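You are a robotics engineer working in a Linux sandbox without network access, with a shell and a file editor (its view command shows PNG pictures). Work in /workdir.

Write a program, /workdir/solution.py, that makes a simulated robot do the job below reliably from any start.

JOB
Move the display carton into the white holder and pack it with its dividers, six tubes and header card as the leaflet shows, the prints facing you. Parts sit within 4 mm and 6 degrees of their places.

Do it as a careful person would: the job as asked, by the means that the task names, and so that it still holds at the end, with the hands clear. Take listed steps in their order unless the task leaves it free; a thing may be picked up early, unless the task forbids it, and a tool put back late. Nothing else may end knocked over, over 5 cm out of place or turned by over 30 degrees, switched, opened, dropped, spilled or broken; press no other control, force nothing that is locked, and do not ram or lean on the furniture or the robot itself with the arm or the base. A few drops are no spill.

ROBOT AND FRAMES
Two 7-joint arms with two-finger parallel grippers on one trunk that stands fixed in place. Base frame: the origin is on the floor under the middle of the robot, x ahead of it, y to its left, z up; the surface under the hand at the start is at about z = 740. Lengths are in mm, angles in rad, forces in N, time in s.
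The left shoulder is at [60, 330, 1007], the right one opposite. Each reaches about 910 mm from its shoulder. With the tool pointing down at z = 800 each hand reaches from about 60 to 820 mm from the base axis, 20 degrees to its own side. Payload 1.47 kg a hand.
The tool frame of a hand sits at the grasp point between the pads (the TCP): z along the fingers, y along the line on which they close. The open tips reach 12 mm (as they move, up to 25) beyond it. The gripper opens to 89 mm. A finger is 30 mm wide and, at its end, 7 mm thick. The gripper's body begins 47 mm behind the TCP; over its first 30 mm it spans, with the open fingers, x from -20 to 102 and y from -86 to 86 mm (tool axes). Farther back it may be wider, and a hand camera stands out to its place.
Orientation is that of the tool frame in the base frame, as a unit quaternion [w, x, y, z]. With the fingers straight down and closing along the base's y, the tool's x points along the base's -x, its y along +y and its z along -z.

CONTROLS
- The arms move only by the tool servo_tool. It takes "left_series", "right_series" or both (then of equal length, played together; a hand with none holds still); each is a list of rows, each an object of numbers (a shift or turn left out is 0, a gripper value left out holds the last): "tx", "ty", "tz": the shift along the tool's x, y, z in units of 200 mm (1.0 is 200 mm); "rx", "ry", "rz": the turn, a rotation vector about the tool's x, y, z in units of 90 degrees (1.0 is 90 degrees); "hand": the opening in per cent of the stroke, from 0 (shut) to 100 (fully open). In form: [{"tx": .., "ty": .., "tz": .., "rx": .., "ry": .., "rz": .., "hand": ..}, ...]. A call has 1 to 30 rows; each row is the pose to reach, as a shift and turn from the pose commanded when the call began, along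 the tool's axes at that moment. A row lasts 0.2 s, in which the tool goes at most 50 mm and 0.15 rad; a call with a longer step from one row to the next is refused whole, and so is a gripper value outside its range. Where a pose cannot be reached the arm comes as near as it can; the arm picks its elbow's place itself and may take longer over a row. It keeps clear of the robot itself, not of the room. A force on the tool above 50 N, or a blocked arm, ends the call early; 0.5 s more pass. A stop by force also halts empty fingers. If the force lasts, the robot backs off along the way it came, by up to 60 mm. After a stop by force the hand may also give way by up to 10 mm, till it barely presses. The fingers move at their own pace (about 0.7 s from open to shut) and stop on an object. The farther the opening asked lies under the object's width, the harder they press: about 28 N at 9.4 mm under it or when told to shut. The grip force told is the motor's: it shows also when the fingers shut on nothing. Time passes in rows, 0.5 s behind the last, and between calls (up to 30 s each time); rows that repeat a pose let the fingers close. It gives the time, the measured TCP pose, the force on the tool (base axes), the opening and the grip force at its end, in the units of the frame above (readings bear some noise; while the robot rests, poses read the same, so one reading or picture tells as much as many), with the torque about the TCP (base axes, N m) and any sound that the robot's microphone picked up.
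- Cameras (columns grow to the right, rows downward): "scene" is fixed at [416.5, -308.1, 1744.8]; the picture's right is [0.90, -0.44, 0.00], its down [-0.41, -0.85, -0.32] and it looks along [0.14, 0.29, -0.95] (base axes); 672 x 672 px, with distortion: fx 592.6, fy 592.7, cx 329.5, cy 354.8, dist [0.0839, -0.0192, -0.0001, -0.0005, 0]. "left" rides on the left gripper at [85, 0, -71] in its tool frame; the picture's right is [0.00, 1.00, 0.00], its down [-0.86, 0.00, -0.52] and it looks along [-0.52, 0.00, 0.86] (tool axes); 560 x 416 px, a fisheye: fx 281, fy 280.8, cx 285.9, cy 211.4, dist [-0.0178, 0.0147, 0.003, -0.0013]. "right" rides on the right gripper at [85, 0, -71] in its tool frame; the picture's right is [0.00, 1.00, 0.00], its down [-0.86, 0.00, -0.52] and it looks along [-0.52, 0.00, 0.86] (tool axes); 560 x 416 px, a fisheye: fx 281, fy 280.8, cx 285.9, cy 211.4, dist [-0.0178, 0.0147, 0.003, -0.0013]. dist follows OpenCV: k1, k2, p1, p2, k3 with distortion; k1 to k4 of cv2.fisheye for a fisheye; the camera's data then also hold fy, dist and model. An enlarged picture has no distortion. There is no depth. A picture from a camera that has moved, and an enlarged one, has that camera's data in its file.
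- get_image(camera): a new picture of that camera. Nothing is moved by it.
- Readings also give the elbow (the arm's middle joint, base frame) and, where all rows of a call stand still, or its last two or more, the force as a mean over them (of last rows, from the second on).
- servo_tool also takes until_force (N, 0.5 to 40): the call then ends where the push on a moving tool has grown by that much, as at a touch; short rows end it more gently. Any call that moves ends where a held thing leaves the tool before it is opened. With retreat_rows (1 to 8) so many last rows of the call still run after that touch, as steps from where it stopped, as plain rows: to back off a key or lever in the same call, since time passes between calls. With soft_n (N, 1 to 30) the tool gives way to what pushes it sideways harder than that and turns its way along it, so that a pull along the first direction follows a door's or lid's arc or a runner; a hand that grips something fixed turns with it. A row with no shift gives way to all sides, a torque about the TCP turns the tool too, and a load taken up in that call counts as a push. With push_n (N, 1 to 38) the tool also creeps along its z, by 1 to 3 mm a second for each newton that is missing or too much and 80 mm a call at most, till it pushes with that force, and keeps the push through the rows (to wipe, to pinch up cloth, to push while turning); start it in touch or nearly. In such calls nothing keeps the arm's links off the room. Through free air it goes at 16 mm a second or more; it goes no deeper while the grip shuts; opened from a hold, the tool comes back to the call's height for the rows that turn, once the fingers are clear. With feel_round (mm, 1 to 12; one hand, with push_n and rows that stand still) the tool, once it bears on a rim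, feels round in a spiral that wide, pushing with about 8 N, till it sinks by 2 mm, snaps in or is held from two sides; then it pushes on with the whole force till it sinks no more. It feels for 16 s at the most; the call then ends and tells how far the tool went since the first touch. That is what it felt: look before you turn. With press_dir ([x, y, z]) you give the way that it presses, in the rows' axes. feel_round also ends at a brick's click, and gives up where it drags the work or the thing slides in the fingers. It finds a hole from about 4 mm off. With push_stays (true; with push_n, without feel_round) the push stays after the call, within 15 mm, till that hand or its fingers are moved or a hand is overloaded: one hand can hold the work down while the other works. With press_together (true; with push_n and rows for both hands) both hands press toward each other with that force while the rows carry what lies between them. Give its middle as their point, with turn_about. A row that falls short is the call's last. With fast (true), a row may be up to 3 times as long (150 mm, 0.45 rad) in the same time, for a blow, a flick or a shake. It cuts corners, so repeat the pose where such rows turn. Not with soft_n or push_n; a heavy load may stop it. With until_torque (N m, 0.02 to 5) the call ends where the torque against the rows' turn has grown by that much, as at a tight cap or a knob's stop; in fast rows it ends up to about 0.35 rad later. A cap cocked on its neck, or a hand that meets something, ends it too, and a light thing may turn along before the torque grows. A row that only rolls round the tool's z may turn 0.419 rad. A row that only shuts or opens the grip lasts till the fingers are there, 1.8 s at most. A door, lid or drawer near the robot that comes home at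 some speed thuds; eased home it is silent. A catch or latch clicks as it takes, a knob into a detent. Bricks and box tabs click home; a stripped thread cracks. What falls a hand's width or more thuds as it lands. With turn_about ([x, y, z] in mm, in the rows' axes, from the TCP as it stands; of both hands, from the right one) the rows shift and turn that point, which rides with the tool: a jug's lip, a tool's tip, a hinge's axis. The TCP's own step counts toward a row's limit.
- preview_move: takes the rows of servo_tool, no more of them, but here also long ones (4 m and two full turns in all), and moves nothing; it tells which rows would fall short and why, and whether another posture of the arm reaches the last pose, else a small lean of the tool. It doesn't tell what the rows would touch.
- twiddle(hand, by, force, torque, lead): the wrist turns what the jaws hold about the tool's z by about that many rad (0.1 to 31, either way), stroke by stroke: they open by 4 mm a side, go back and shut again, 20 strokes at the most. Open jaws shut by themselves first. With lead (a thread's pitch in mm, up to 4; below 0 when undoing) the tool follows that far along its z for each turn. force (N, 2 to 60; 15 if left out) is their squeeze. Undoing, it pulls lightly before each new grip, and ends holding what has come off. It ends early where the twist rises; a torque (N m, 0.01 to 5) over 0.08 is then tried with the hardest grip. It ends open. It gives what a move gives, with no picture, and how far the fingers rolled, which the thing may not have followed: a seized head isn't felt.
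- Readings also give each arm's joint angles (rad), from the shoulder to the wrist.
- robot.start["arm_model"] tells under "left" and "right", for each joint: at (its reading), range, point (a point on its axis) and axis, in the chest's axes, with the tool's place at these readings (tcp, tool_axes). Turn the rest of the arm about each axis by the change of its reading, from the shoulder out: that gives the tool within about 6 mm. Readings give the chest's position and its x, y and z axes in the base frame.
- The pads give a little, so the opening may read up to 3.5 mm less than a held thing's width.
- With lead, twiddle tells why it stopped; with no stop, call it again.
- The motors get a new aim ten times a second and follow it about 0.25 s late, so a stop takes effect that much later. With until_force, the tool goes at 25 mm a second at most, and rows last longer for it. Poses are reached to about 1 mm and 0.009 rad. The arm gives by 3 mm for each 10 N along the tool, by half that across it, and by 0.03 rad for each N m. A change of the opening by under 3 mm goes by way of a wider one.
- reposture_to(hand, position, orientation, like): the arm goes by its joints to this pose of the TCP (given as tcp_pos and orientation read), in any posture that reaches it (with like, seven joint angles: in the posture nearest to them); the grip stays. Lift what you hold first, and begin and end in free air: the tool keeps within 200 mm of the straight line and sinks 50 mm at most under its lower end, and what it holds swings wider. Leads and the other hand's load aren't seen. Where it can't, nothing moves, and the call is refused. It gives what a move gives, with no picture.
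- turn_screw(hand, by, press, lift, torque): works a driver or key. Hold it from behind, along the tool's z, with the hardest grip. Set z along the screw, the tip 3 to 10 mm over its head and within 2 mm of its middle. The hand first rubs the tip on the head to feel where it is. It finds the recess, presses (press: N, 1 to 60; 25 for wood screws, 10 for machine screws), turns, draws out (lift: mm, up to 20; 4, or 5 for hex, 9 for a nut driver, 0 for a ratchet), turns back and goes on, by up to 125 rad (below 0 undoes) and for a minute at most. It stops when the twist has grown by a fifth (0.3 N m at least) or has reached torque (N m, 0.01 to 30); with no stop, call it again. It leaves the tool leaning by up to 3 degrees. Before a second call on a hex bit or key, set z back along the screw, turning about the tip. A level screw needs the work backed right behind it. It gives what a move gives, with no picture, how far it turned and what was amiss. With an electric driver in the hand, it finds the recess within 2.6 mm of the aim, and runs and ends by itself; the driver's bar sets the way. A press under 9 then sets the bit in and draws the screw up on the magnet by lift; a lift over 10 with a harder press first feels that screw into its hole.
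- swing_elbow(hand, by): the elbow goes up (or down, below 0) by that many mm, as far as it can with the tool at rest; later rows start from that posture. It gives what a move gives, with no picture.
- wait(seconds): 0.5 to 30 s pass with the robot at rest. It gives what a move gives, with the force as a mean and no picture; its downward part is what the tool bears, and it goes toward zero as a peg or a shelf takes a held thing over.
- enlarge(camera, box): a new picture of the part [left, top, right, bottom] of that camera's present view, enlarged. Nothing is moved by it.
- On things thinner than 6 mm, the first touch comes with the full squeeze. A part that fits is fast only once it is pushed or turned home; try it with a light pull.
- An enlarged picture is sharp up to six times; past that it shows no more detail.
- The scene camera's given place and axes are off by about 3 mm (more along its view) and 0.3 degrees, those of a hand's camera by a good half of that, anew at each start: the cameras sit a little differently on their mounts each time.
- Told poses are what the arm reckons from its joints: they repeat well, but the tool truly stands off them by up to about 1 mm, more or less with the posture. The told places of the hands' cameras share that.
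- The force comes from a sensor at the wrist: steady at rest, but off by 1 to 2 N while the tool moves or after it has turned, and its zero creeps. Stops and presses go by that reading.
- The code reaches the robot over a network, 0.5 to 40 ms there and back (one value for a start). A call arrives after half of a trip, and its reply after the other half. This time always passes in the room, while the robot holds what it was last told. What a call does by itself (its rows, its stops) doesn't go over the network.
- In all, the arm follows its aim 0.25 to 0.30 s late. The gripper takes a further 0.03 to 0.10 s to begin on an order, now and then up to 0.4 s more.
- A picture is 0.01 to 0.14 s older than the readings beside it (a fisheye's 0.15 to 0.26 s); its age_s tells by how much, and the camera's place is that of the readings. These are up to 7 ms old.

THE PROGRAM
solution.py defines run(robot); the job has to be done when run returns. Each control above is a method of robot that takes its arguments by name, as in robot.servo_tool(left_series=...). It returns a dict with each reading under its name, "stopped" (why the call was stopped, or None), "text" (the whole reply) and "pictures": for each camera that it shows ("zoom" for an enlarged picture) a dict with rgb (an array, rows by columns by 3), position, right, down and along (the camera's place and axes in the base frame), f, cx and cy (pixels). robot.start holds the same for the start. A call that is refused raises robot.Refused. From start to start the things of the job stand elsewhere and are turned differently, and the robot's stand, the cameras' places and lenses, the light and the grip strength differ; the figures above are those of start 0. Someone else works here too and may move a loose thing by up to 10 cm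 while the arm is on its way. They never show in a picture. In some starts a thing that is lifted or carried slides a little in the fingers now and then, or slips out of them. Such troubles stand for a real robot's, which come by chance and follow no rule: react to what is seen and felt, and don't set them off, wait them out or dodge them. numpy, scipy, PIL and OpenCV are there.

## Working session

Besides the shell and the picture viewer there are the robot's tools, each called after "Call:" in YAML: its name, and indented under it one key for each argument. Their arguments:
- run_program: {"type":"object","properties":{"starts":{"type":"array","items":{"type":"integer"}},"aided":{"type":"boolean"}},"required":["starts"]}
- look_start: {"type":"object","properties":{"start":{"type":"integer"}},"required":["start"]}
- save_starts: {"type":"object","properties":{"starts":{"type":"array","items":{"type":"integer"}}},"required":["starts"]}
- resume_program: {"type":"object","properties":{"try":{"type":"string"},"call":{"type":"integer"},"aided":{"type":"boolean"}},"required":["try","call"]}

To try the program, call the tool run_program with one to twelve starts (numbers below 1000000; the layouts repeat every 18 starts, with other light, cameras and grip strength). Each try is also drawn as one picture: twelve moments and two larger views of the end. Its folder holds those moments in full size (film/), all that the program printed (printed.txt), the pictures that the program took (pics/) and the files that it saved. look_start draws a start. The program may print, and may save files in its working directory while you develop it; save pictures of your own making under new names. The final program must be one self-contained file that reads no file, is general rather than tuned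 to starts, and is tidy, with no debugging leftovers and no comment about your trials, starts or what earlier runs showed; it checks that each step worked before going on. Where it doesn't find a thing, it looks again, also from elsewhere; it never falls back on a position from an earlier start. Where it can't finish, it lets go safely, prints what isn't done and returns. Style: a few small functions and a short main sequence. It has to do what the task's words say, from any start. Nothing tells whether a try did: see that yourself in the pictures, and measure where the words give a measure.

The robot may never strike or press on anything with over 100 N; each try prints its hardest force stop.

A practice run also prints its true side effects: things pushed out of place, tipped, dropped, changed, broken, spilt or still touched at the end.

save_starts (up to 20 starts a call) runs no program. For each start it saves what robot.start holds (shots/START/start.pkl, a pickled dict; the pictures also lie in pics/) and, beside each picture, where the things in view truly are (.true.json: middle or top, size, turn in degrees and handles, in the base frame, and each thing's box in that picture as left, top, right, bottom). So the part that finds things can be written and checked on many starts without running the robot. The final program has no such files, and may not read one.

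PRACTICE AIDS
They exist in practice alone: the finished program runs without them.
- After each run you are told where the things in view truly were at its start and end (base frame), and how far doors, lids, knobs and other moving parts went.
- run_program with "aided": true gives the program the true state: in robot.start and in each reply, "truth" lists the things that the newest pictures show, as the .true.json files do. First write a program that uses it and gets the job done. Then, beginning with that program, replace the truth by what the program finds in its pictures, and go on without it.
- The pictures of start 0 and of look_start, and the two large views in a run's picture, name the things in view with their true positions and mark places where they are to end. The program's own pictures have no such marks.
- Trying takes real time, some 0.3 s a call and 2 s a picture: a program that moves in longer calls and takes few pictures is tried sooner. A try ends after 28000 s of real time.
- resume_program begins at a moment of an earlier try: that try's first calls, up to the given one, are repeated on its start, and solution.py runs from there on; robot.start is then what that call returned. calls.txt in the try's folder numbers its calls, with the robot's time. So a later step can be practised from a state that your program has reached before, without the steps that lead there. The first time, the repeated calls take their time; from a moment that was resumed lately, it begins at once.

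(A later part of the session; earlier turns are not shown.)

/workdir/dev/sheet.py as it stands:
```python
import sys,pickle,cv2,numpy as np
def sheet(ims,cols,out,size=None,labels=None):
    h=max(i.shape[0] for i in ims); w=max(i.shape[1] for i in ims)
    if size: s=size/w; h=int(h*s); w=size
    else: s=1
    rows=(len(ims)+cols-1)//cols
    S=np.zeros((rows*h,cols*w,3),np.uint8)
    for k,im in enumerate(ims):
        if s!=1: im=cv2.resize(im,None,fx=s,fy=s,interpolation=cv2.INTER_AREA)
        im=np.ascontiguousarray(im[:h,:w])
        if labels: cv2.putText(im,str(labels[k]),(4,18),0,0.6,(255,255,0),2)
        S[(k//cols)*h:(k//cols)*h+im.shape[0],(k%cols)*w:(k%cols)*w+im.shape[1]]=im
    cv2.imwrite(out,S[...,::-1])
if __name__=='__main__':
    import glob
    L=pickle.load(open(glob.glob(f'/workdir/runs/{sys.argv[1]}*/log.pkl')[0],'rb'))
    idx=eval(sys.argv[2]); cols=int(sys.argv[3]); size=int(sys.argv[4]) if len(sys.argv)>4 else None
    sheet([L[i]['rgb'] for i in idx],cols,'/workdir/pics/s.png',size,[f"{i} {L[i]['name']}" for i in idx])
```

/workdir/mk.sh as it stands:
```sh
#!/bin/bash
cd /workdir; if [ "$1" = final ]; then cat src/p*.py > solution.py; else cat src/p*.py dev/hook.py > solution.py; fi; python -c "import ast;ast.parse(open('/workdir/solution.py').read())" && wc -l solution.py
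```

```bash
cd /workdir; cat src/p5_job.py
```

```text
# ---------------------------------------------------------------- the job

Seat = namedtuple("Seat", "name pose")
TUBES = ("cream tube", "green tube", "pink tube")
SEATS = [Seat("carton", pose((0, 0, 6))), Seat("long divider", pose((-2, 0, 3))),
         *[Seat("short divider", pose((-2, y, 3), rz=90)) for y in (24.5, -24.5)],
         *[Seat(name, pose((x, y, 3))) for x in (18.5, -22.5) for name, y in zip(TUBES, (49, 0, -49))],
         Seat("header card", pose((42.2, 0, 3)))]
FIXTURES = ("parcel", "parcel", "leaflet", "tray", "holder", "rack")
SUPPORTS = ("holder", "tray", "carton")
INVENTORY = (*FIXTURES, "carton", "header card", "long divider", "short divider", "short divider",
             *TUBES[::-1] * 2)
RACK_SLOTS = {"header card": [pose((52, 0, 6), ry=1)], "long divider": [pose((0, 0, 6))],
              "short divider": [pose((-52, y, 6)) for y in (46, -46)]}
UPRIGHT = [pose()]
LYING = [pose((0, 0, 16), ry=97.5) @ pose(rz=side) for side in (0, 180)]

# Camera stations: eye, focus, and whether the camera is behind the hand.
OVERHEAD = (530, 250, 1280), (560, 250, 740), False
PERCH = (320, 400, 1150), (560, 130, 740), True
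ELSEWHERE = [((620, 480, 1120), (600, 200, 740), True), ((700, 170, 1130), (600, 110, 740), True)]

# A guess: starting poses, the ways in which they may be off, and how widely to search round them.
Guess = namedtuple("Guess", "starts play spread")
FREE, LEVEL = np.ones(6), np.array([1, 1, 0.01, 0.01, 0.01, 0.6])
RESTING = np.array([1, 1, 0.5, 0.5, 0.5, 1.2])
VIEW_PLAY = np.array([1.2, 1.2, 1.2, 0.15, 0.15, 0.15])


def upright(thing):
    return thing.pose[2, 2] > 0.96


def strewn(rests, xs, ys, turn, count):
    steps = RANDOM.uniform([xs[0], ys[0], BENCH_TOP, 0, 0, -turn],
                           [xs[1], ys[1], BENCH_TOP, 0, 0, turn], (count, 6))
    return nudged(np.array(rests)[np.arange(count) % len(rests)], steps, np.zeros(3))


class Job:
    """What is known of the things on the bench, and the steps that move them."""

    def __init__(self, robot):
        readings = dict(robot.start)
        self.arms = [Arm(robot, side, readings) for side in ("left", "right")]
        self.things, self.packed = [], {}

    def named(self, name):
        return [thing for thing in self.things if thing.name == name]

    def others(self, *these):
        return [thing for thing in self.things if thing not in these]

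    def loose(self, *names):
        return [thing for thing in self.things if thing.name in names
                and thing not in self.packed.values()]

    def partner(self, arm):
        return self.arms[arm is self.arms[0]]

    def travel(self, arm, target, load=None):
        arm.travel(target, [BENCH] + self.others(load) + self.partner(arm).bodies(), load)

    # ------------------------------------------------------------ looking

    def look(self, focus=None, radius=0):
        self.arms[0].call("wait", seconds=0.5)
        robot_bodies = [body for arm in self.arms for body in arm.bodies()]
        return [view for arm in self.arms if (view := arm.look(robot_bodies, focus, radius))]

    def look_from(self, station):
        for arm in sorted(self.arms, key=lambda arm: arm.tool[2, 3]):
            self.travel(arm, arm.station(*station))
        return self.look()

    def calibrate_on_fingers(self, arm):
        arm.open_to(53)
        arm.call("wait", seconds=0.5)
        gripper = Body(gripper_shape(arm.gap), arm.tool)
        view = arm.look([gripper], carried(arm.tool, np.array([0, 0, 5]))[0], 55)
        fit_edges([gripper], [view], [], {arm.mount: np.array([2, 2, 2, 0.01, 0.01, 0.01])}, 4)

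    def calibrate_on_fixtures(self, views):
        fixtures = self.named("holder") + self.named("rack")
        views = views + self.look(fixtures[0].middle, 200)
        free = {fixture: 3 * LEVEL for fixture in fixtures}
        free.update({arm.mount: np.repeat([0.05, 0.2], 3) for arm in self.arms})
        fit_edges(fixtures, views, self.others(*fixtures), free, 5)

    def quality(self, thing, views, play):
        """Fits a thing by its edges; tells how well its edges and colours then suit the views."""
        reach = 16 if thing.name == "leaflet" else 4
        share = fit_edges([thing], views, self.others(thing), {thing: 0.75 * reach * play}, reach)
        return share + agreement([thing] + self.others(thing), views)[thing][0]

    def stood_up(self, thing):
        """The nearest pose in which a thing stands squarely on what is under it."""
        supports = [BENCH] + [body for body in self.others(thing) if body.name in SUPPORTS]
        depth = Solids(supports).cast(thing.middle, np.array([[0, 0, -1.0]]))[0][0]
        heading = np.degrees(np.arctan2(thing.pose[1, 0], thing.pose[0, 0]))
        return pose(thing.middle - (0, 0, min(depth, 100)), rz=heading)

    def locate(self, thing, views, guesses, decoys=()):
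        """Tries guesses till one suits the views well, and keeps the best. Tells whether it will do."""
        trials = []
        for rank, (starts, play, spread) in enumerate(guesses):
            if spread:
                search(thing, starts, spread * play, views, [*self.others(thing), *decoys])
                starts = [thing.pose] + [thing.pose @ pose(rz=180)] * (thing.name == "carton")
            if play is RESTING:
                starts, play = ([self.stood_up(thing)], LEVEL) if upright(thing) else (starts, FREE)
            for thing.pose in starts:
                trials.append((self.quality(thing, views, play) - 0.1 * rank, thing.pose))
            if max(quality for quality, _ in trials) > 1.25:
                break
        quality, thing.pose = max(trials, key=lambda trial: trial[0])
        return quality > (0.6 if thing.name in FIXTURES else 1.0)

    def confirm(self, thing, views, play=FREE):
        """Measures a thing that should be near its known pose."""
        return self.locate(thing, views, [Guess([thing.pose], play, 0), Guess([thing.pose], play, 10),
                                          Guess([thing.pose], FREE, 10)])

    def guesses(self, name):
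        """Where and how a thing of that name may stand."""
        if name in FIXTURES:
            xs = (820, 1050) if name in ("leaflet", "parcel") else (400, 850)
            return [Guess(strewn(UPRIGHT, xs, (-750, 650), 20, 8000), LEVEL, 25)]
        x, y = self.named("holder")[0].pose[:2, 3]
        bench = (x - 380, x + 260), (y - 620, y + 620), 180, 20000
        if name in RACK_SLOTS:
            slots = [self.named("rack")[0].pose @ slot for slot in RACK_SLOTS[name]]
            return [Guess([slot for slot in slots if all(
                distance(slot, card.pose)[0] > 40 for card in self.named(name))], LEVEL, 0)]
        if name == "carton":
            return [Guess(strewn(UPRIGHT, *bench), LEVEL, 30)]
        return [Guess(strewn(UPRIGHT * 2 + LYING, *bench), RESTING, 18)]

    def take_stock(self, views, names=INVENTORY):
        """Looks in the views for all that is not known. Tells whether nothing is missing now."""
        for number, name in enumerate(names):
            decoys = []
            while len(self.named(name)) <= names[:number].count(name) and len(decoys) < 3:
                thing = Body(SHAPES[name], np.eye(4), name)
                found = self.locate(thing, views, self.guesses(name), decoys)
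                (self.things if found else decoys).append(thing)
        return all(len(self.named(name)) == names.count(name) for name in names)

    def forget_moved(self, views):
        """Forgets the loose things that the views do not show where they were."""
        seen = agreement(self.things, views)
        gone = [thing for thing in self.loose(*(seat.name for seat in SEATS))
                if seen[thing][1] > 1000 and seen[thing][0] < 0.3]
        self.things = self.others(*gone)
        return gone

    def find_all(self, views, names=INVENTORY):
        """Takes stock, with more views from elsewhere as long as something is missing."""
        for station in ELSEWHERE:
            if self.take_stock(views, names):
                return True
            views += self.look_from(station)
        return self.take_stock(views, names)

    def first_survey(self):
        views = self.look_from(OVERHEAD)
        for arm in self.arms:
            self.calibrate_on_fingers(arm)
            arm.open_to(88)
        views += self.look_from(PERCH)
        self.find_all(views, FIXTURES)
        if not (self.named("holder") and self.named("rack")):
            raise Mishap("the holder or the rack is not to be seen")
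        self.find_all(views)
        self.calibrate_on_fixtures(views)
        for thing in self.others(*self.named("holder"), *self.named("rack")):
            play = RESTING if thing.name in TUBES else LEVEL
            self.locate(thing, views, [Guess([thing.pose], play, 20 * (thing.name in FIXTURES))])

    def survey(self):
        for arm in sorted(self.arms, key=lambda arm: arm.tool[2, 3]):
            self.travel(arm, arm.station(*OVERHEAD))
            arm.open_to(88)
        views = self.look() + self.look_from(PERCH)
        self.forget_moved(views)
        self.find_all(views)

    def measure_at_holder(self, part, play):
        """Measures a part against the holder and the carton in it, if it is near them."""
        holder, carton = self.named("holder")[0], self.packed.get(0)
        if norm((part.middle - holder.middle)[:2]) > 120:
            return self.confirm(part, self.look(part.middle, part.shape.radius + 30), play)
        views = self.look((part.middle + holder.middle) / 2, 140)
        for view in views:
            fit_edges([holder], [view], self.others(holder), {view: VIEW_PLAY}, 6)
        if carton and carton is not part:
            before = carton.pose
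            fit_edges([carton, holder], views, self.others(carton, holder),
                      {carton: LEVEL, **{view: VIEW_PLAY / 2 for view in views}})
            for inside in set(self.packed.values()) - {carton, part}:
                inside.pose = carton.pose @ inv(before) @ inside.pose
        return self.confirm(part, views, play)

    # ------------------------------------------------------------ planning

    def seat_poses(self, number):
        """The poses in which a part sits right in that seat."""
        seat, anchor = SEATS[number], self.packed[0] if number else self.named("holder")[0]
        turns = (0,) if seat.name in ("carton", "header card") else (0, 180)
        return [anchor.pose @ seat.pose @ pose(rz=turn) for turn in turns]

    def misfit(self, part, number):
        """How far a part is off that seat, as a share of the 4 mm and 6 degrees allowed."""
        return min(max(np.divide(distance(part.pose, place, part.pivot), (4, 6)))
                   for place in self.seat_poses(number))

    def free_spots(self, tube, rests, turns):
        """(cost, pose) for a tube on the free bench before the holder, best first."""
        holder = self.named("holder")[0]
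        solids, spots = Solids(self.others(tube)), []
        for x, y in product(range(-280, -130, 35), range(-400, 401, 40)):
            place = pose(carried(holder.pose, np.array([x, y, 0]))[0])
            room = solids.gaps(Solids([Body(tube.shape, place)])).min()
            cost = 0.01 * max(0, 130 - room) ** 2 + 0.05 * norm((place - holder.pose)[:2, 3])
            if room > (50 if rests is UPRIGHT else 90):
                spots.append((cost, place))
        return [(cost, place @ pose(rz=turn) @ rest @ pose((0, 0, -55 * (rests is LYING))))
                for cost, place in sorted(spots, key=lambda spot: spot[0])[:10]
                for turn in turns for rest in rests]

    def plan(self, parts, targets, keep=()):
        best = None
        for part, arm in product(parts, self.arms):
            partner = self.partner(arm)
            perched = partner.bodies(partner.solve(partner.station(*PERCH)), 88)
            movable = [tube for tube in self.loose(*TUBES) if tube not in keep]
            best = best_plan(arm, part, targets, [BENCH] + self.others(part) + perched, movable,
                             best.cost if best else np.inf) or best
        return best

    def plan_aside(self, tube, keep=()):
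        """Stands a tube on a free spot; failing that, lays it there with its crimp toward the robot."""
        plan = (self.plan([tube], self.free_spots(tube, UPRIGHT, range(0, 360, 45)), keep)
                or self.plan([tube], self.free_spots(tube, LYING, (150, 180, 210)), keep))
        if plan and plan.blockers:
            return self.plan_aside(plan.blockers[0], (*keep, tube))
        return plan

    def next_move(self, number):
        """The move that fills a seat, or else the one that makes way for that."""
        places, parts = self.seat_poses(number), self.loose(SEATS[number].name)
        parts = [part for part in parts if norm((part.middle - places[0][:3, 3])[:2]) < 20] or parts
        plan = self.plan(parts, [(0, place) for place in places])
        room = Solids([Body(SHAPES[SEATS[number].name], places[0])])
        in_way = [tube for tube in self.loose(*TUBES) if tube not in parts
                  and room.gaps(Solids([tube]))[0] < 20]
        for tube in in_way + (plan.blockers if plan else self.loose(*TUBES) and parts):
            if tube.name in TUBES and (aside := self.plan_aside(tube)):
                return aside, None
        if plan is None or in_way or plan.blockers:
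            raise Mishap(f"no way to get at the {SEATS[number].name}")
        return plan, number

    # ------------------------------------------------------------ handling

    def approach(self, plan):
        """Brings the open hand over the part and looks again. Tells whether the plan still holds."""
        arm, part, grip = plan.arm, plan.part, plan.grip
        partner, planned = self.partner(arm), part.pose
        self.travel(partner, partner.station(*PERCH))
        partner.open_to(88)
        arm.open_to(grip.opening)
        self.travel(arm, lifted(planned @ grip.taken, grip.rise))
        views = self.look()
        play = LEVEL if upright(part) else FREE
        if not self.confirm(part, self.look(part.middle, part.shape.radius + 30), play):
            self.things.remove(part)
        if self.forget_moved(views) or part not in self.things:
            if not self.take_stock(views):
                self.survey()
            return False
        return max(distance(planned, part.pose, part.pivot)) < 7

    def take(self, plan):
        arm, part, grip = plan.arm, plan.part, plan.grip
        tool = part.pose @ grip.taken
        arm.slide(lifted(tool, grip.rise - 10))
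        arm.slide(tool, step=4, touch=5)
        if norm((arm.tool - tool)[:3, 3]) > 4:
            raise Mishap(f"the hand did not get down to the {part.name}")
        arm.open_to(0)
        if not arm.holds or abs(arm.gap - grip.width) > 7:
            arm.open_to(grip.opening)
            raise Mishap(f"the fingers missed the {part.name}")
        arm.slide(lifted(tool, grip.rise), step=8)
        part.pose = arm.tool @ inv(grip.held)

    def line_up(self, arm, part, aim, hover):
        """Moves the held part to just above its aim, measuring how it really lies in the hand."""
        for _ in range(4):
            if not arm.holds:
                raise Mishap(f"the {part.name} slipped out")
            seen = self.measure_at_holder(part, FREE)
            in_hand, above = inv(arm.tool) @ part.pose, lifted(aim(), hover)
            off = max(distance(part.pose, above))
            arm.slide(above @ inv(in_hand), step=8)
            part.pose = arm.tool @ in_hand
            if seen and off < 5:
                return in_hand
        raise Mishap(f"the {part.name} is not steady in the hand")

    def set_in(self, arm, part, grip, aim, hover):
        """Carries the held part to its aim and lets go of it once it is down. Tells whether it is."""
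        in_hand = inv(arm.tool) @ part.pose
        self.travel(arm, lifted(aim(), hover) @ inv(in_hand), part)
        for aside in (0, 1.5, -1.5, 3, -3):
            part.pose = arm.tool @ in_hand
            in_hand = self.line_up(arm, part, lambda: aim() @ pose((0, aside, 0)), hover)
            above = arm.commanded
            arm.slide(lifted(above, -hover - 1), step=2.5, touch=5 if part.name in TUBES else 8)
            down = arm.holds and (arm.tool @ in_hand - aim())[2, 3] < 5
            if down:
                arm.open_to(grip.opening)
            arm.slide(lifted(above, max(0, grip.rise - hover)), step=8)
            part.pose = aim() if down else arm.tool @ in_hand
            if down:
                return True
        return False

    def move(self, plan, number):
        """Carries out a plan; `number` is the seat that it is to fill, if any."""
        if not self.approach(plan):
            return
        arm, part, origin = plan.arm, plan.part, plan.part.pose

        def aim():
            places = [plan.target] if number is None else self.seat_poses(number)
            return min(places, key=lambda place: norm(place - plan.target))

        self.take(plan)
        if not self.set_in(arm, part, plan.grip, aim, HOVER):
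            self.set_in(arm, part, plan.grip, lambda: origin, plan.grip.rise)
        if not self.measure_at_holder(part, LEVEL if upright(part) else FREE):
            self.things.remove(part)
            self.survey()
        elif number is not None and self.misfit(part, number) < 0.8:
            self.packed[number] = part

    def let_go(self):
        """Sets down whatever is held and lifts the hands off the work."""
        for arm in self.arms:
            with suppress(Mishap):
                if arm.holds:
                    arm.slide(lifted(arm.tool, BENCH_TOP - arm.tool[2, 3]), step=5, touch=4)
                    arm.open_to(arm.gap + 16)
                if arm.tool[2, 3] < 950:
                    arm.slide(lifted(arm.tool, HOVER), step=8)

    def fill(self, number):
        """Fills one seat, starting afresh after each mishap. Tells whether it is filled."""
        shaken = False
        for _ in range(14):
            if number in self.packed:
                break
            try:
                if shaken or not self.loose(SEATS[number].name):
                    self.survey()
                self.move(*self.next_move(number))
                shaken = False
            except Mishap as mishap:
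                print(f"{SEATS[number].name}: {mishap}")
                self.let_go()
                shaken = True
        return number in self.packed

    def withdraw(self):
        self.let_go()
        with suppress(Mishap):
            self.look_from(PERCH)


def run(robot):
    job = Job(robot)
    try:
        job.first_survey()
        for number in range(len(SEATS)):
            if not job.fill(number):
                break
    except Mishap as mishap:
        print(mishap)
    job.withdraw()
    undone = [seat.name for number, seat in enumerate(SEATS) if number not in job.packed]
    print("Not done: " + ", ".join(undone) if undone else "The display is packed.")
```

```bash
cd /workdir/dev; cat lib.py; echo ------; cat hook.py; echo ------; cat t15.py; echo -----; cat t17.py; echo ----; cat ov.py
```

```text
import glob,json,pickle,time,sys
for f in sorted(glob.glob('/workdir/src/p*.py')): exec(compile(open(f).read(),f,'exec'))
from sheet import sheet
np.set_printoptions(precision=2,suppress=True,linewidth=170)
def L_(s): return pickle.load(open(sorted(glob.glob(f'/workdir/runs/00[789]_start{s}/log.pkl'))[-1],'rb'))
def mkviews(L,mounts=None):
    mounts=mounts or {h:Body(None,np.eye(4)) for h in ('left','right')}
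    V=[];grey={}
    for p in L:
        if p['cam']=='scene': continue
        if p.get('model')=='fisheye' and p['cam'] not in grey: grey[p['cam']]=bench_tone(p['rgb'])
        rb=[Body(gripper_shape(round(g)),T) for g,T in zip(p['gap'],(p['TL'],p['TR']))]
        v=View(p,p['TL'] if p['cam']=='left' else p['TR'],mounts[p['cam']],grey[p['cam']],rb); v.tag=p['name']; v.cam=p['cam']; V.append(v)
    return V,mounts
def truths(L):
    out=[]
    for p in L:
        for t in p['truth'] or []:
            if not any(o['name']==t['name'] and norm(np.array(o['centre'])-t['centre'])<10 for o in out): out.append(t)
    return out
def overlay(v,bodies,others=(),scale=1,col=(0,255,0)):
    im=cv2.resize(v.rgb,None,fx=scale,fy=scale,interpolation=cv2.INTER_CUBIC)
    for b in bodies:
        m=v.match_edges(b,[o for o in list(bodies)+list(others) if o is not b],2)
        for u in v.project(carried(b.pose,m.points)): cv2.circle(im,tuple(np.round(((u+.5)*scale-.5)*4).astype(int)),2,col,-1,cv2.LINE_AA,2)
    return im
PAL=np.array([(255,0,255),(128,128,128),(255,255,255),(0,0,0),(160,90,20),(240,220,150),(255,150,170),(200,0,40),(150,240,170),(0,110,40)],float)
def classim(v):
    m=v.membership[:10].copy(); m[0]=1-m.sum(0); return np.einsum('chw,ck->hwk',m,PAL).clip(0,255).astype(np.uint8)
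def yaw_of(T): return np.degrees(np.arctan2(-T[0,1],T[1,1]))
def tilt_of(T): return np.degrees(np.arccos(T[2,2].clip(-1,1)))
def calib(L,V):
    for v,k in ((V[1],0),(V[3],1)):
        g=v.robot_bodies[k]; g.shape=gripper_shape(L[1]['gap'][k])
        fit_edges([g],[v],[],{v.mount:np.array([2,2,2,.01,.01,.01])},4)
def err(b,T):
    c=[t for t in T if b.name.split()[-1] in t['name'].split() and (b.name.split()[0] in t['name'] or 'tube' in b.name)]
    if not c: return f"({b.pose[0,3]:.0f},{b.pose[1,3]:.0f},{yaw_of(b.pose):.0f})"
    t=min(c,key=lambda t:norm(t['centre']-b.middle)); m=360 if b.name=='carton' else 180
    return f"[{norm(t['centre']-b.middle):.0f},{(yaw_of(b.pose)-90-t['yaw']+m/2)%m-m/2:.0f},{tilt_of(b.pose)-t['tilt']:.0f}]"
class Still:
    class Refused(Exception): pass
    def __init__(s,k): s.start=pickle.load(open(f'/workdir/shots/{k%18}/start.pkl','rb'))
def loadW(s): return [Body(SHAPES[n],p,n) for n,p in pickle.load(open(f'/workdir/dev/W{s}.pkl','rb'))]
from PIL import Image
def rundir(r): return sorted(glob.glob(f'/workdir/runs/{r}*'))[-1]
_S={}
_P={}
def picfile(d,n):
    if d not in _P:
        ns=[int(l.split()[0]) for l in open(d+'/calls.txt') if l.split()[3] in ('get_image','enlarge')]
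        fs=sorted(glob.glob(d+'/pics/*.png'),key=lambda f:int(f.split('/')[-1].split('_')[0])); fs=[f for f in fs if '/000_' not in f]
        _P[d]=dict(zip(ns,fs))
    return _P[d][n]
def snap(r,k):
    d=rundir(r)
    if d not in _S: _S[d]=pickle.load(open(d+'/snaps.pkl','rb'))
    s=_S[d][k]; V=[]
    for v in s['views']:
        f=picfile(d,v['meta']['n'])
        pic=dict(v['meta'],rgb=np.array(Image.open(f).convert('RGB')))
        rb=[Body(Shape(*[(c,[p]) for c,p in zip(cs,ps)]),T) for cs,ps,T in v['rb']]
        w=View(pic,v['tool0'],Body(None,v['mount']),v['grey'],rb); w.pose=v['pose']; w.tool0=v['tool0']; V.append(w)
    job=Job.__new__(Job); job.things=[Body(SHAPES[n],p,n) for n,p in s['others']]; job.packed={}
    b=Body(SHAPES[s['name']],s['before'],s['name']); job.things.append(b)
    return job,b,V,s
def savepics(ims,name='s',cols=4,size=400):
    ims=[cv2.resize(i,(size,int(size*i.shape[0]/i.shape[1])),interpolation=cv2.INTER_AREA) for i in ims]
    h=max(i.shape[0] for i in ims); rows=(len(ims)+cols-1)//cols; out=np.zeros((rows*h,cols*size,3),np.uint8)
    for k,i in enumerate(ims): out[k//cols*h:k//cols*h+i.shape[0],k%cols*size:(k%cols+1)*size]=i
    Image.fromarray(out).save(f'/workdir/pics/{name}.png')
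------


# ======================= development harness
import pickle as _pk, time as _tm, traceback as _tb
_run = run
def run(robot):
    np.set_printoptions(precision=1, suppress=True, linewidth=200)
    out = open("dbg.txt", "w"); S = dict(n=0, truth={}, t=0.0); snaps = []; calls = []
    def say(*a): print(f"[{S['n']} {S['t']:.0f}s]", *a, file=out, flush=True)
    class Proxy:
        start, Refused = robot.start, robot.Refused
        def __getattr__(self, name):
            def f(**kw):
                S["n"] += 1
                try: r = getattr(robot, name)(**kw)
                except robot.Refused as e:
                    say("REFUSED", name, e); raise
                S["t"] = r.get("time_s", S["t"])
                if r.get("truth") is not None and r.get("pictures"):
                    if S.get("tn", -9) < S["n"] - 1: S["truth"] = {}
                    S["tn"] = S["n"]
                    for t in r["truth"]: S["truth"][t["name"], tuple(t["centre"])] = t
                for p in (r.get("pictures") or {}).values(): p["n"] = S["n"]
                calls.append((name, kw, {k: v for k, v in r.items() if k != "pictures"}))
                if r["stopped"] and "as much as was asked" not in r["stopped"]: say("   stopped:", str(r["stopped"])[:150])
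                for w in ("thud", "click", "crack"):
                    if w in r["text"]: say("   sound:", w)
                return r
            return f
    def yaw(T): return np.degrees(np.arctan2(-T[0, 1], T[1, 1]))
    def tilt(T): return np.degrees(np.arccos(T[2, 2].clip(-1, 1)))
    def show(T): return f"{T[:3,3]} y{yaw(T):.1f} t{tilt(T):.1f}"
    def err(b):
        c = [t for t in S["truth"].values() if b.name.split()[-1] in t["name"].split() and (b.name.split()[0] in t["name"] or "tube" in b.name)]
        if not c: return ""
        t = min(c, key=lambda t: norm(t["centre"] - b.middle)); m = 360 if b.name == "carton" else 180
        return f"ERR{b.middle - t['centre']} y{(yaw(b.pose)-90-t['yaw']+m/2)%m-m/2:.1f} t{tilt(b.pose)-t['tilt']:.1f}"
    vi = View.__init__
    def vinit(self, picture, *a):
        vi(self, picture, *a); self.meta = {k: v for k, v in picture.items() if k != "rgb"}; self.tool0 = self.pose
    View.__init__ = vinit
    def vsnap(v): return dict(meta=v.meta, tool0=v.tool0, pose=v.pose, mount=v.mount.pose, grey=v.grey, rb=[(b.shape.colours, b.shape.corners, b.pose) for b in v.robot_bodies])
    def wrap(cls, name):
        old = getattr(cls, name)
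        def deco(new): setattr(cls, name, lambda self, *a, **k: new(old, self, *a, **k))
        return deco
    Q = []
    @wrap(Job, "quality")
    def _(old, self, *a):
        q = old(self, *a); Q.append(round(float(q), 2)); return q
    @wrap(Job, "locate")
    def _(old, self, thing, views, *a, **k):
        Q.clear(); before = thing.pose; r = old(self, thing, views, *a, **k)
        snaps.append(dict(n=S["n"], name=thing.name, before=before, after=thing.pose, others=[(b.name, b.pose) for b in self.others(thing)], views=[vsnap(v) for v in views], truth=list(S["truth"].values())))
        d = distance(before, thing.pose, thing.pivot)
        say(f"   see#{len(snaps)-1}", thing.name, "ok" if r else "FAIL", Q, show(thing.pose), f"moved {d[0]:.1f}/{d[1]:.1f}", err(thing)); return r
    @wrap(Job, "forget_moved")
    def _(old, self, views):
        seen = agreement(self.things, views); r = old(self, views)
        low = [(b.name, round(float(v[0]), 2), int(v[1])) for b, v in seen.items() if v[0] < 0.45 and v[1] > 300 and b.name not in FIXTURES]
        if low or r: say("   low", low, "GONE" if r else "", [b.name for b in r])
        return r
    @wrap(Job, "next_move")
    def _(old, self, number):
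        t0 = _tm.process_time(); plan, k = r = old(self, number); A = plan.part.pose @ plan.grip.taken; B = plan.target @ plan.grip.held
        say(f"PLAN seat {number}->{k}", plan.arm.side, plan.part.name, f"cost {plan.cost:.0f} w{plan.grip.width} o{plan.grip.opening}", show(plan.part.pose), "->", show(plan.target), "toolz", A[:3, 2].round(2).tolist(), B[:3, 2].round(2).tolist(), f"cpu {_tm.process_time()-t0:.1f}"); return r
    @wrap(Arm, "route")
    def _(old, self, *a):
        r = old(self, *a); say("   route", self.side, [int(self.tool_at(q)[2, 3]) for q in r]); return r
    @wrap(Arm, "slide")
    def _(old, self, target, *a, **k):
        r = old(self, target, *a, **k); d = distance(self.tool, target); F = np.array(self.readings[self.side + "_wrist_force"])
        if d[0] > 3.5 or norm(F) > 6: say("   slide", k, "off", (self.tool - target)[:3, 3], f"{d[1]:.1f}", "F", F, "gap", self.gap)
        return r
    @wrap(Job, "misfit")
    def _(old, self, part, number):
        r = old(self, part, number); say(f"   misfit {number} {r:.2f}"); return r
    @wrap(Job, "survey")
    def _(old, self, *a): say("SURVEY"); return old(self, *a)
    @wrap(Job, "let_go")
    def _(old, self, *a): say("LET GO"); return old(self, *a)
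    mi = Mishap.__init__
    def minit(self, *a): say("MISHAP", *a); mi(self, *a)
    Mishap.__init__ = minit
    t0 = _tm.time()
    try: _run(Proxy())
    except Exception: say(_tb.format_exc()); raise
    finally:
        say("END wall", round(_tm.time() - t0), "cpu", round(_tm.process_time()))
        _pk.dump(snaps, open("snaps.pkl", "wb")); _pk.dump(calls, open("calls.pkl", "wb"))
------
exec(open('lib.py').read())
for s in eval(sys.argv[1]):
    L=L_(s); V,M=mkviews(L); calib(L,V); T=truths(L); t0=time.time()
    job=Job(Still(s)); Q={}
    for a in job.arms: a.mount=M[a.side]
    q0=job.quality
    def q(th,*a):
        r=q0(th,*a); Q.setdefault(th,[]).append(round(float(r),2)); return r
    job.quality=q
    wide=[v for v in V if v.bend is not None]; it=iter([wide[:2],wide[2:],[],[],[],[]])
    job.look_from=lambda st: next(it); job.look=lambda *a: [V[6],V[8]]; job.calibrate_on_fingers=lambda a:None
    for a in job.arms: a.open_to=lambda g:None
    job.first_survey()
    print(s,round(time.time()-t0),' '.join(f"{'' if b in job.things else '!'}{b.name[:3]}{Q[b][-1]}{err(b,T)}" for b in Q),flush=True)
    pickle.dump([(b.name,b.pose) for b in job.things],open(f'/workdir/dev/W{s}.pkl','wb'))
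-----
exec(open('lib.py').read())
# offline planning dry run on surveyed worlds
for s in eval(sys.argv[1]):
    job=Job(Still(s)); job.things=loadW(s); t0=time.time(); o=[]
    class Fake(Exception): pass
    for arm in job.arms:
        def call(control,arm=arm,**k):
            if control=='reposture_to':
                arm.readings.update({arm.side+'_tcp_pos':k['position'],arm.side+'_orientation':k['orientation'],arm.side+'_joint angles':k['like']})
            return {'stopped':None}
        arm.call=call
    def put(arm,T):
        q=arm.solve(T); x,y,z,w=Rotation.from_matrix(T[:3,:3]).as_quat()
        arm.call('reposture_to',position=T[:3,3],orientation=[w,x,y,z],like=q)
    def gap(arm,g): arm.readings.update({arm.side+'_finger_gap':g})
    try:
        for st in (OVERHEAD,PERCH):
            for arm in sorted(job.arms,key=lambda a:a.tool[2,3]): job.travel(arm,arm.station(*st))
        for n in range(len(SEATS)):
            for _ in range(6):
                plan,k=job.next_move(n); arm,part,g=plan.arm,plan.part,plan.grip; pa=job.partner(arm)
                A=part.pose@g.taken; B=plan.target@g.held
                o.append(f"{arm.side[0].upper()}:{part.name[:3]}{'' if k is not None else '>up' if plan.target[2,2]>.9 else '>lie'}({plan.cost:.0f},{tilt_of(-A):.0f}/{tilt_of(-B):.0f})")
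                job.travel(pa,pa.station(*PERCH)); gap(pa,88); gap(arm,g.opening)
                job.travel(arm,lifted(A,g.rise)); gap(arm,g.width); part.pose=arm.tool@inv(g.held)
                job.travel(arm,lifted(B,HOVER),part); part.pose=plan.target; gap(arm,g.opening); put(arm,lifted(B,max(HOVER,g.rise)))
                if k is not None: job.packed[k]=part; break
    except Mishap as e: o.append('MISHAP '+str(e))
    print(s,round(time.time()-t0),' '.join(o),flush=True)
----
exec(open('/workdir/dev/lib.py').read())
ims=[]
for k in eval(sys.argv[2]):
    job,b,V,s=snap(sys.argv[1],k); b.pose=s['after']
    for v in V[:int(sys.argv[5]) if len(sys.argv)>5 else 9]: ims.append(overlay(v,[b],job.others(b),2)); print(k,v.rgb.shape,v.eye.round(),round(v.focal[0]/norm(v.eye-b.middle),2))
savepics(ims,cols=int(sys.argv[3]),size=int(sys.argv[4]))
```

View /workdir/start0/pics/000_scene.png

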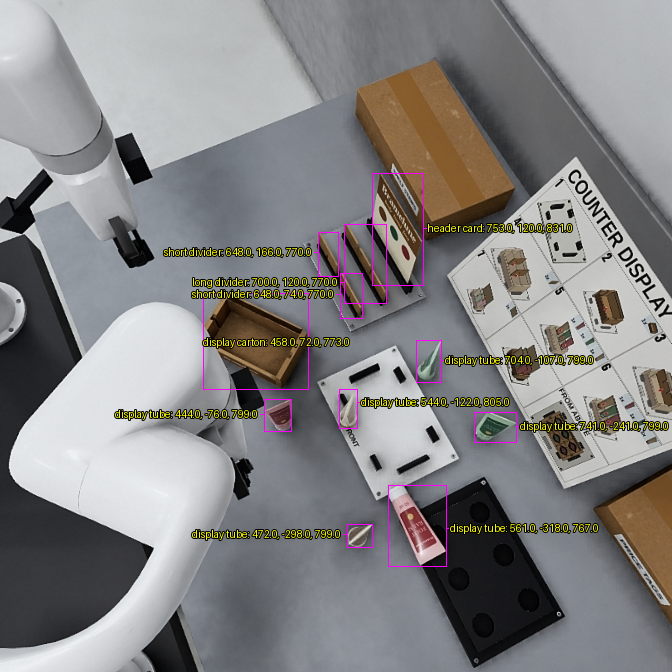

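```bash
cd /workdir; ./mk.sh; cd dev; export OMP_NUM_THREADS=1 OPENBLAS_NUM_THREADS=1; (timeout 560 python t17.py "range(36,45)" > o0.txt 2>&1 &) ; timeout 560 python t17.py "range(45,54)" > o1.txt 2>&1; sleep 5; cat o0.txt o1.txt
```

```text
1285 solution.py
36 44 R:cre>up(-25,0/0) R:car(-14,12/12) L:lon(109,14/10) R:sho(92,8/8) L:sho(99,16/16) R:cre(-39,0/0) R:gre(-33,10/10) R:pin(-35,0/0) R:cre(-29,0/0) R:gre(-20,10/10) R:pin>up(75,9/70) R:pin(-26,0/0) L:hea(36,30/30)
37 28 R:cre>up(-24,0/0) R:car(-18,0/0) L:lon(102,9/0) L:sho(91,0/0) L:sho(94,8/8) R:cre(-39,0/0) R:gre(-36,0/0) R:pin(-35,0/0) R:cre(-28,0/0) MISHAP no way to get at the green tube
38 26 R:pin>up(-27,0/0) R:car(-20,0/0) L:lon(111,13/10) R:sho(93,8/8) L:sho(99,16/16) R:cre(-37,0/0) R:gre(-36,0/0) R:pin(-36,0/0) R:cre(-28,0/0) R:gre(-23,0/0) R:pin(-19,10/10) L:hea(38,30/30)
39 28 R:car(-20,0/0) L:lon(101,9/0) L:sho(91,0/0) L:sho(94,8/8) L:cre(-37,10/10) R:gre(-36,0/0) R:pin(-35,0/0) L:cre(-28,0/0) R:gre(-26,0/0) R:pin(-23,10/10) L:hea(28,30/30)
40 37 R:car(-18,0/0) L:lon(101,9/0) L:sho(91,0/0) L:sho(91,0/0) R:cre(-37,0/0) R:gre(-35,0/0) R:pin(-24,20/20) R:cre(-25,10/10) R:gre(-5,10/10) R:pin>up(105,14/76) R:pin(-25,0/0) L:hea(25,15/15)
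41 32 L:gre>up(-20,0/0) L:car(-18,0/0) L:lon(103,9/0) L:sho(91,0/0) L:sho(91,0/0) L:cre(-38,0/0) L:gre(-36,0/0) L:pin(-36,0/0) R:cre(-26,0/0) R:gre(-27,0/0) R:pin(-23,10/10) L:hea(12,3/0)
42 49 L:gre>up(-25,0/0) L:car(-19,1/0) L:lon(103,9/0) L:sho(91,0/0) L:sho(91,0/0) R:cre(-37,10/10) L:gre(-37,0/0) R:pin(-36,0/0) R:cre(-27,0/0) R:gre(-21,10/10) R:pin>lie(81,15/15) R:pin>up(71,28/70) R:pin(-27,0/0) L:hea(14,16/15)
45 29 L:car(-19,0/1) L:lon(99,9/1) L:sho(91,1/1) L:sho(91,1/1) R:cre(-37,10/11) R:gre(-34,0/1) R:pin(-35,0/1) R:cre(4,20/21) R:gre(-20,10/11) R:pin(-25,0/1) L:hea(17,15/14)
46 26 R:pin>up(-26,0/0) R:gre>up(-17,0/0) R:car(-21,0/0) L:lon(98,9/0) L:sho(91,0/0) L:sho(91,0/0) R:cre(-33,10/10) R:gre(-37,0/0) R:pin(-36,0/0) MISHAP no way to get at the cream tube
47 33 L:car(-11,11/12) L:lon(103,9/0) L:sho(91,0/0) L:sho(94,8/8) R:cre(-38,0/0) R:gre(-34,0/0) R:pin(-36,0/0) R:cre(-26,10/10) R:gre(-22,0/0) R:pin>lie(55,1/0) L:pin>up(64,28/70) R:pin(-24,0/0) L:hea(27,30/30)
48 42 L:gre>up(-27,10/10) R:cre>up(-22,0/0) R:gre>up(-17,0/0) R:car(-20,0/0) L:lon(111,14/10) R:sho(92,8/8) L:sho(99,16/16) R:cre(-39,0/0) R:gre(-36,0/0) R:pin(-36,0/0) R:cre(-18,10/10) R:gre(-24,0/0) R:pin(-24,0/0) L:hea(36,30/30)
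49 38 R:pin>up(-27,0/0) R:cre>up(-24,0/0) R:car(-13,12/12) L:lon(113,13/10) R:sho(93,8/8) L:sho(99,16/16) R:cre(-39,0/0) R:gre(-36,0/0) R:pin(-36,0/0) R:cre(-26,10/10) R:gre(-25,0/0) R:pin(-15,10/10) L:hea(39,30/30)
50 22 R:pin>up(-24,10/10) L:car(-7,12/12) L:lon(101,9/1) L:sho(91,0/1) L:sho(91,0/1) R:cre(-24,20/20) R:gre(-29,10/10) R:pin(-34,10/10) L:cre(40,40/40) R:gre>up(106,7/76) MISHAP no clear way
51 41 R:gre>up(102,8/76) L:car(-9,12/12) L:lon(105,9/0) L:sho(91,0/0) L:sho(91,0/0) R:cre(-19,30/30) R:gre(-31,10/10) R:pin(-31,10/10) L:cre>up(119,22/76) L:cre(-29,0/0) R:gre(-27,0/0) R:pin>up(107,27/70) R:pin(-27,0/0) L:hea(117,32/30)
52 34 R:gre>up(-25,0/0) R:car(-15,12/12) L:lon(104,9/0) L:sho(91,0/0) L:sho(94,8/8) R:cre(-39,0/0) R:gre(-36,0/0) R:pin(-35,0/0) L:cre(-29,0/0) R:gre(-23,10/10) R:pin(-24,10/10) L:hea(31,30/30)
53 34 R:pin>up(-27,0/0) R:gre>up(-16,0/0) R:car(-20,0/0) L:lon(104,9/0) L:sho(91,1/0) L:sho(94,7/8) R:cre(-38,0/0) R:gre(-36,0/0) R:pin(-36,0/0) R:cre(-15,10/10) R:gre(77,30/30) R:pin(-26,0/0) L:hea(32,30/30)
```

```bash
cd /workdir/dev; sleep 20; tail -n 2 o0.txt; ps aux | grep t17 | head -3
```

```text
42 49 L:gre>up(-25,0/0) L:car(-19,1/0) L:lon(103,9/0) L:sho(91,0/0) L:sho(91,0/0) R:cre(-37,10/10) L:gre(-37,0/0) R:pin(-36,0/0) R:cre(-27,0/0) R:gre(-21,10/10) R:pin>lie(81,15/15) R:pin>up(71,28/70) R:pin(-27,0/0) L:hea(14,16/15)
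43 77 R:pin>up(-26,0/0) R:car(-19,0/0) L:lon(99,9/0) L:sho(91,0/0) L:sho(91,0/0) R:cre(-38,0/0) R:gre>lie(140,31/30) L:gre>up(71,28/70) R:gre(-34,0/0) R:pin(-36,0/0) R:cre>lie(71,14/15) R:cre>up(70,28/70) R:cre(-29,0/0) R:gre>lie(63,1/1) R:gre>up(70,28/70) R:gre(-27,0/0) R:pin(-26,0/0) L:hea(24,16/15)
agent     4268  0.0  0.0   7696  3228 ?        S    03:16   0:00 timeout 560 python t17.py range(36,45)
agent     4291  0.0  0.0   4320  2692 ?        S    03:21   0:00 grep t17
```

Call:
run_program:
  starts: [57,59]
  aided: true

```text
start 57: the program ran to its end; ended at 933 s after 567 calls; force stops 0; side effects: none; picture: runs/011_start57/film.png
truly, at the start (base frame, mm): display carton middle [456.0, 107.0, 773.0], turned 53.0 degrees; long divider middle [700.0, 170.0, 770.0], turned -90.0 degrees; short divider middle [648.0, 216.0, 770.0], turned -90.0 degrees; short divider middle [648.0, 124.0, 770.0], turned -90.0 degrees; display tube middle [339.0, -211.0, 799.0], turned -67.0 degrees; display tube middle [452.0, -181.0, 799.0], turned 93.0 degrees; display tube middle [515.0, -269.0, 799.0], turned 164.0 degrees; display tube middle [482.0, -335.0, 799.0], turned -26.0 degrees; display tube middle [505.0, -429.0, 799.0], turned 22.0 degrees; display tube middle [728.0, -181.0, 799.0], turned 148.0 degrees; header card middle [753.0, 170.0, 831.0], turned -90.0 degrees
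truly, at the end (base frame, mm): display carton middle [608.0, -99.0, 779.0], turned -90.0 degrees; long divider middle [607.0, -98.0, 773.0], turned -90.0 degrees; short divider middle [607.0, -122.0, 773.0], turned -1.0 degrees; short divider middle [607.0, -73.0, 773.0], turned 0.0 degrees; display tube middle [627.0, -49.0, 808.0], turned -90.0 degrees; display tube middle [587.0, -50.0, 808.0], turned 90.0 degrees; display tube middle [627.0, -98.0, 808.0], turned -90.0 degrees; display tube middle [586.0, -99.0, 808.0], turned 90.0 degrees; display tube middle [626.0, -147.0, 808.0], turned 90.0 degrees; display tube middle [455.0, -138.0, 749.0], turned 139.0 degrees; header card middle [753.0, 170.0, 831.0], turned -90.0 degrees
pink tube: stopped in row 10 (right hand): the held thing left the tool; the commanded pose is now the measured one
pink tube: stopped (right hand): the held thing left the tool; the commanded pose is now the measured one
pink tube: stopped (right hand): the held thing left the tool; the commanded pose is now the measured one
pink tube: stopped (left hand): the held thing left the tool; the commanded pose is now the measured one
pink tube: it found no way there; nothing moved
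pink tube: it found no way there; nothing moved
pink tube: it found no way there; nothing moved
pink tube: no way to get at the pink tube
pink tube: no way to get at the pink tube
pink tube: no way to get at the pink tube
pink tube: no way to get at the pink tube
pink tube: no way to get at the pink tube
pink tube: no way to get at the pink tube
pink tube: no way to get at the pink tube
pink tube: no way to get at the pink tube
Not done: pink tube, header card

start 59: the program ran to its end; ended at 691 s after 439 calls; force stops 0; side effects: none; picture: runs/011_start59/film.png
truly, at the start (base frame, mm): display carton middle [355.0, 185.0, 773.0], turned 65.0 degrees; long divider middle [700.0, 320.0, 770.0], turned -90.0 degrees; short divider middle [648.0, 366.0, 770.0], turned -90.0 degrees; short divider middle [648.0, 274.0, 770.0], turned -90.0 degrees; display tube middle [454.0, -36.0, 799.0], turned -23.0 degrees; display tube middle [668.0, -333.0, 805.0], turned 25.0 degrees; display tube middle [674.0, 76.0, 805.0], turned 95.0 degrees; display tube middle [470.0, -145.0, 799.0], turned 34.0 degrees; display tube middle [470.0, 46.0, 799.0], turned -60.0 degrees; display tube middle [726.0, -54.0, 799.0], turned 180.0 degrees; header card middle [753.0, 320.0, 831.0], turned -90.0 degrees
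truly, at the end (base frame, mm): display carton middle [607.0, 50.0, 779.0], turned -90.0 degrees; long divider middle [606.0, 50.0, 773.0], turned -90.0 degrees; short divider middle [605.0, 25.0, 773.0], turned 180.0 degrees; short divider middle [606.0, 74.0, 773.0], turned 0.0 degrees; display tube middle [626.0, 98.0, 808.0], turned -90.0 degrees; display tube middle [586.0, 100.0, 808.0], turned 90.0 degrees; display tube middle [626.0, 50.0, 808.0], turned 90.0 degrees; display tube middle [586.0, 50.0, 808.0], turned 90.0 degrees; display tube middle [626.0, 1.0, 808.0], turned -90.0 degrees; display tube middle [585.0, 1.0, 808.0], turned -90.0 degrees; header card middle [651.0, 50.0, 834.0], turned -90.0 degrees
short divider: stopped in row 10 (left hand): the held thing left the tool; the commanded pose is now the measured one
pink tube: stopped in row 10 (left hand): the held thing left the tool; the commanded pose is now the measured one
green tube: stopped in row 10 (right hand): the held thing left the tool; the commanded pose is now the measured one
The display is packed.
```

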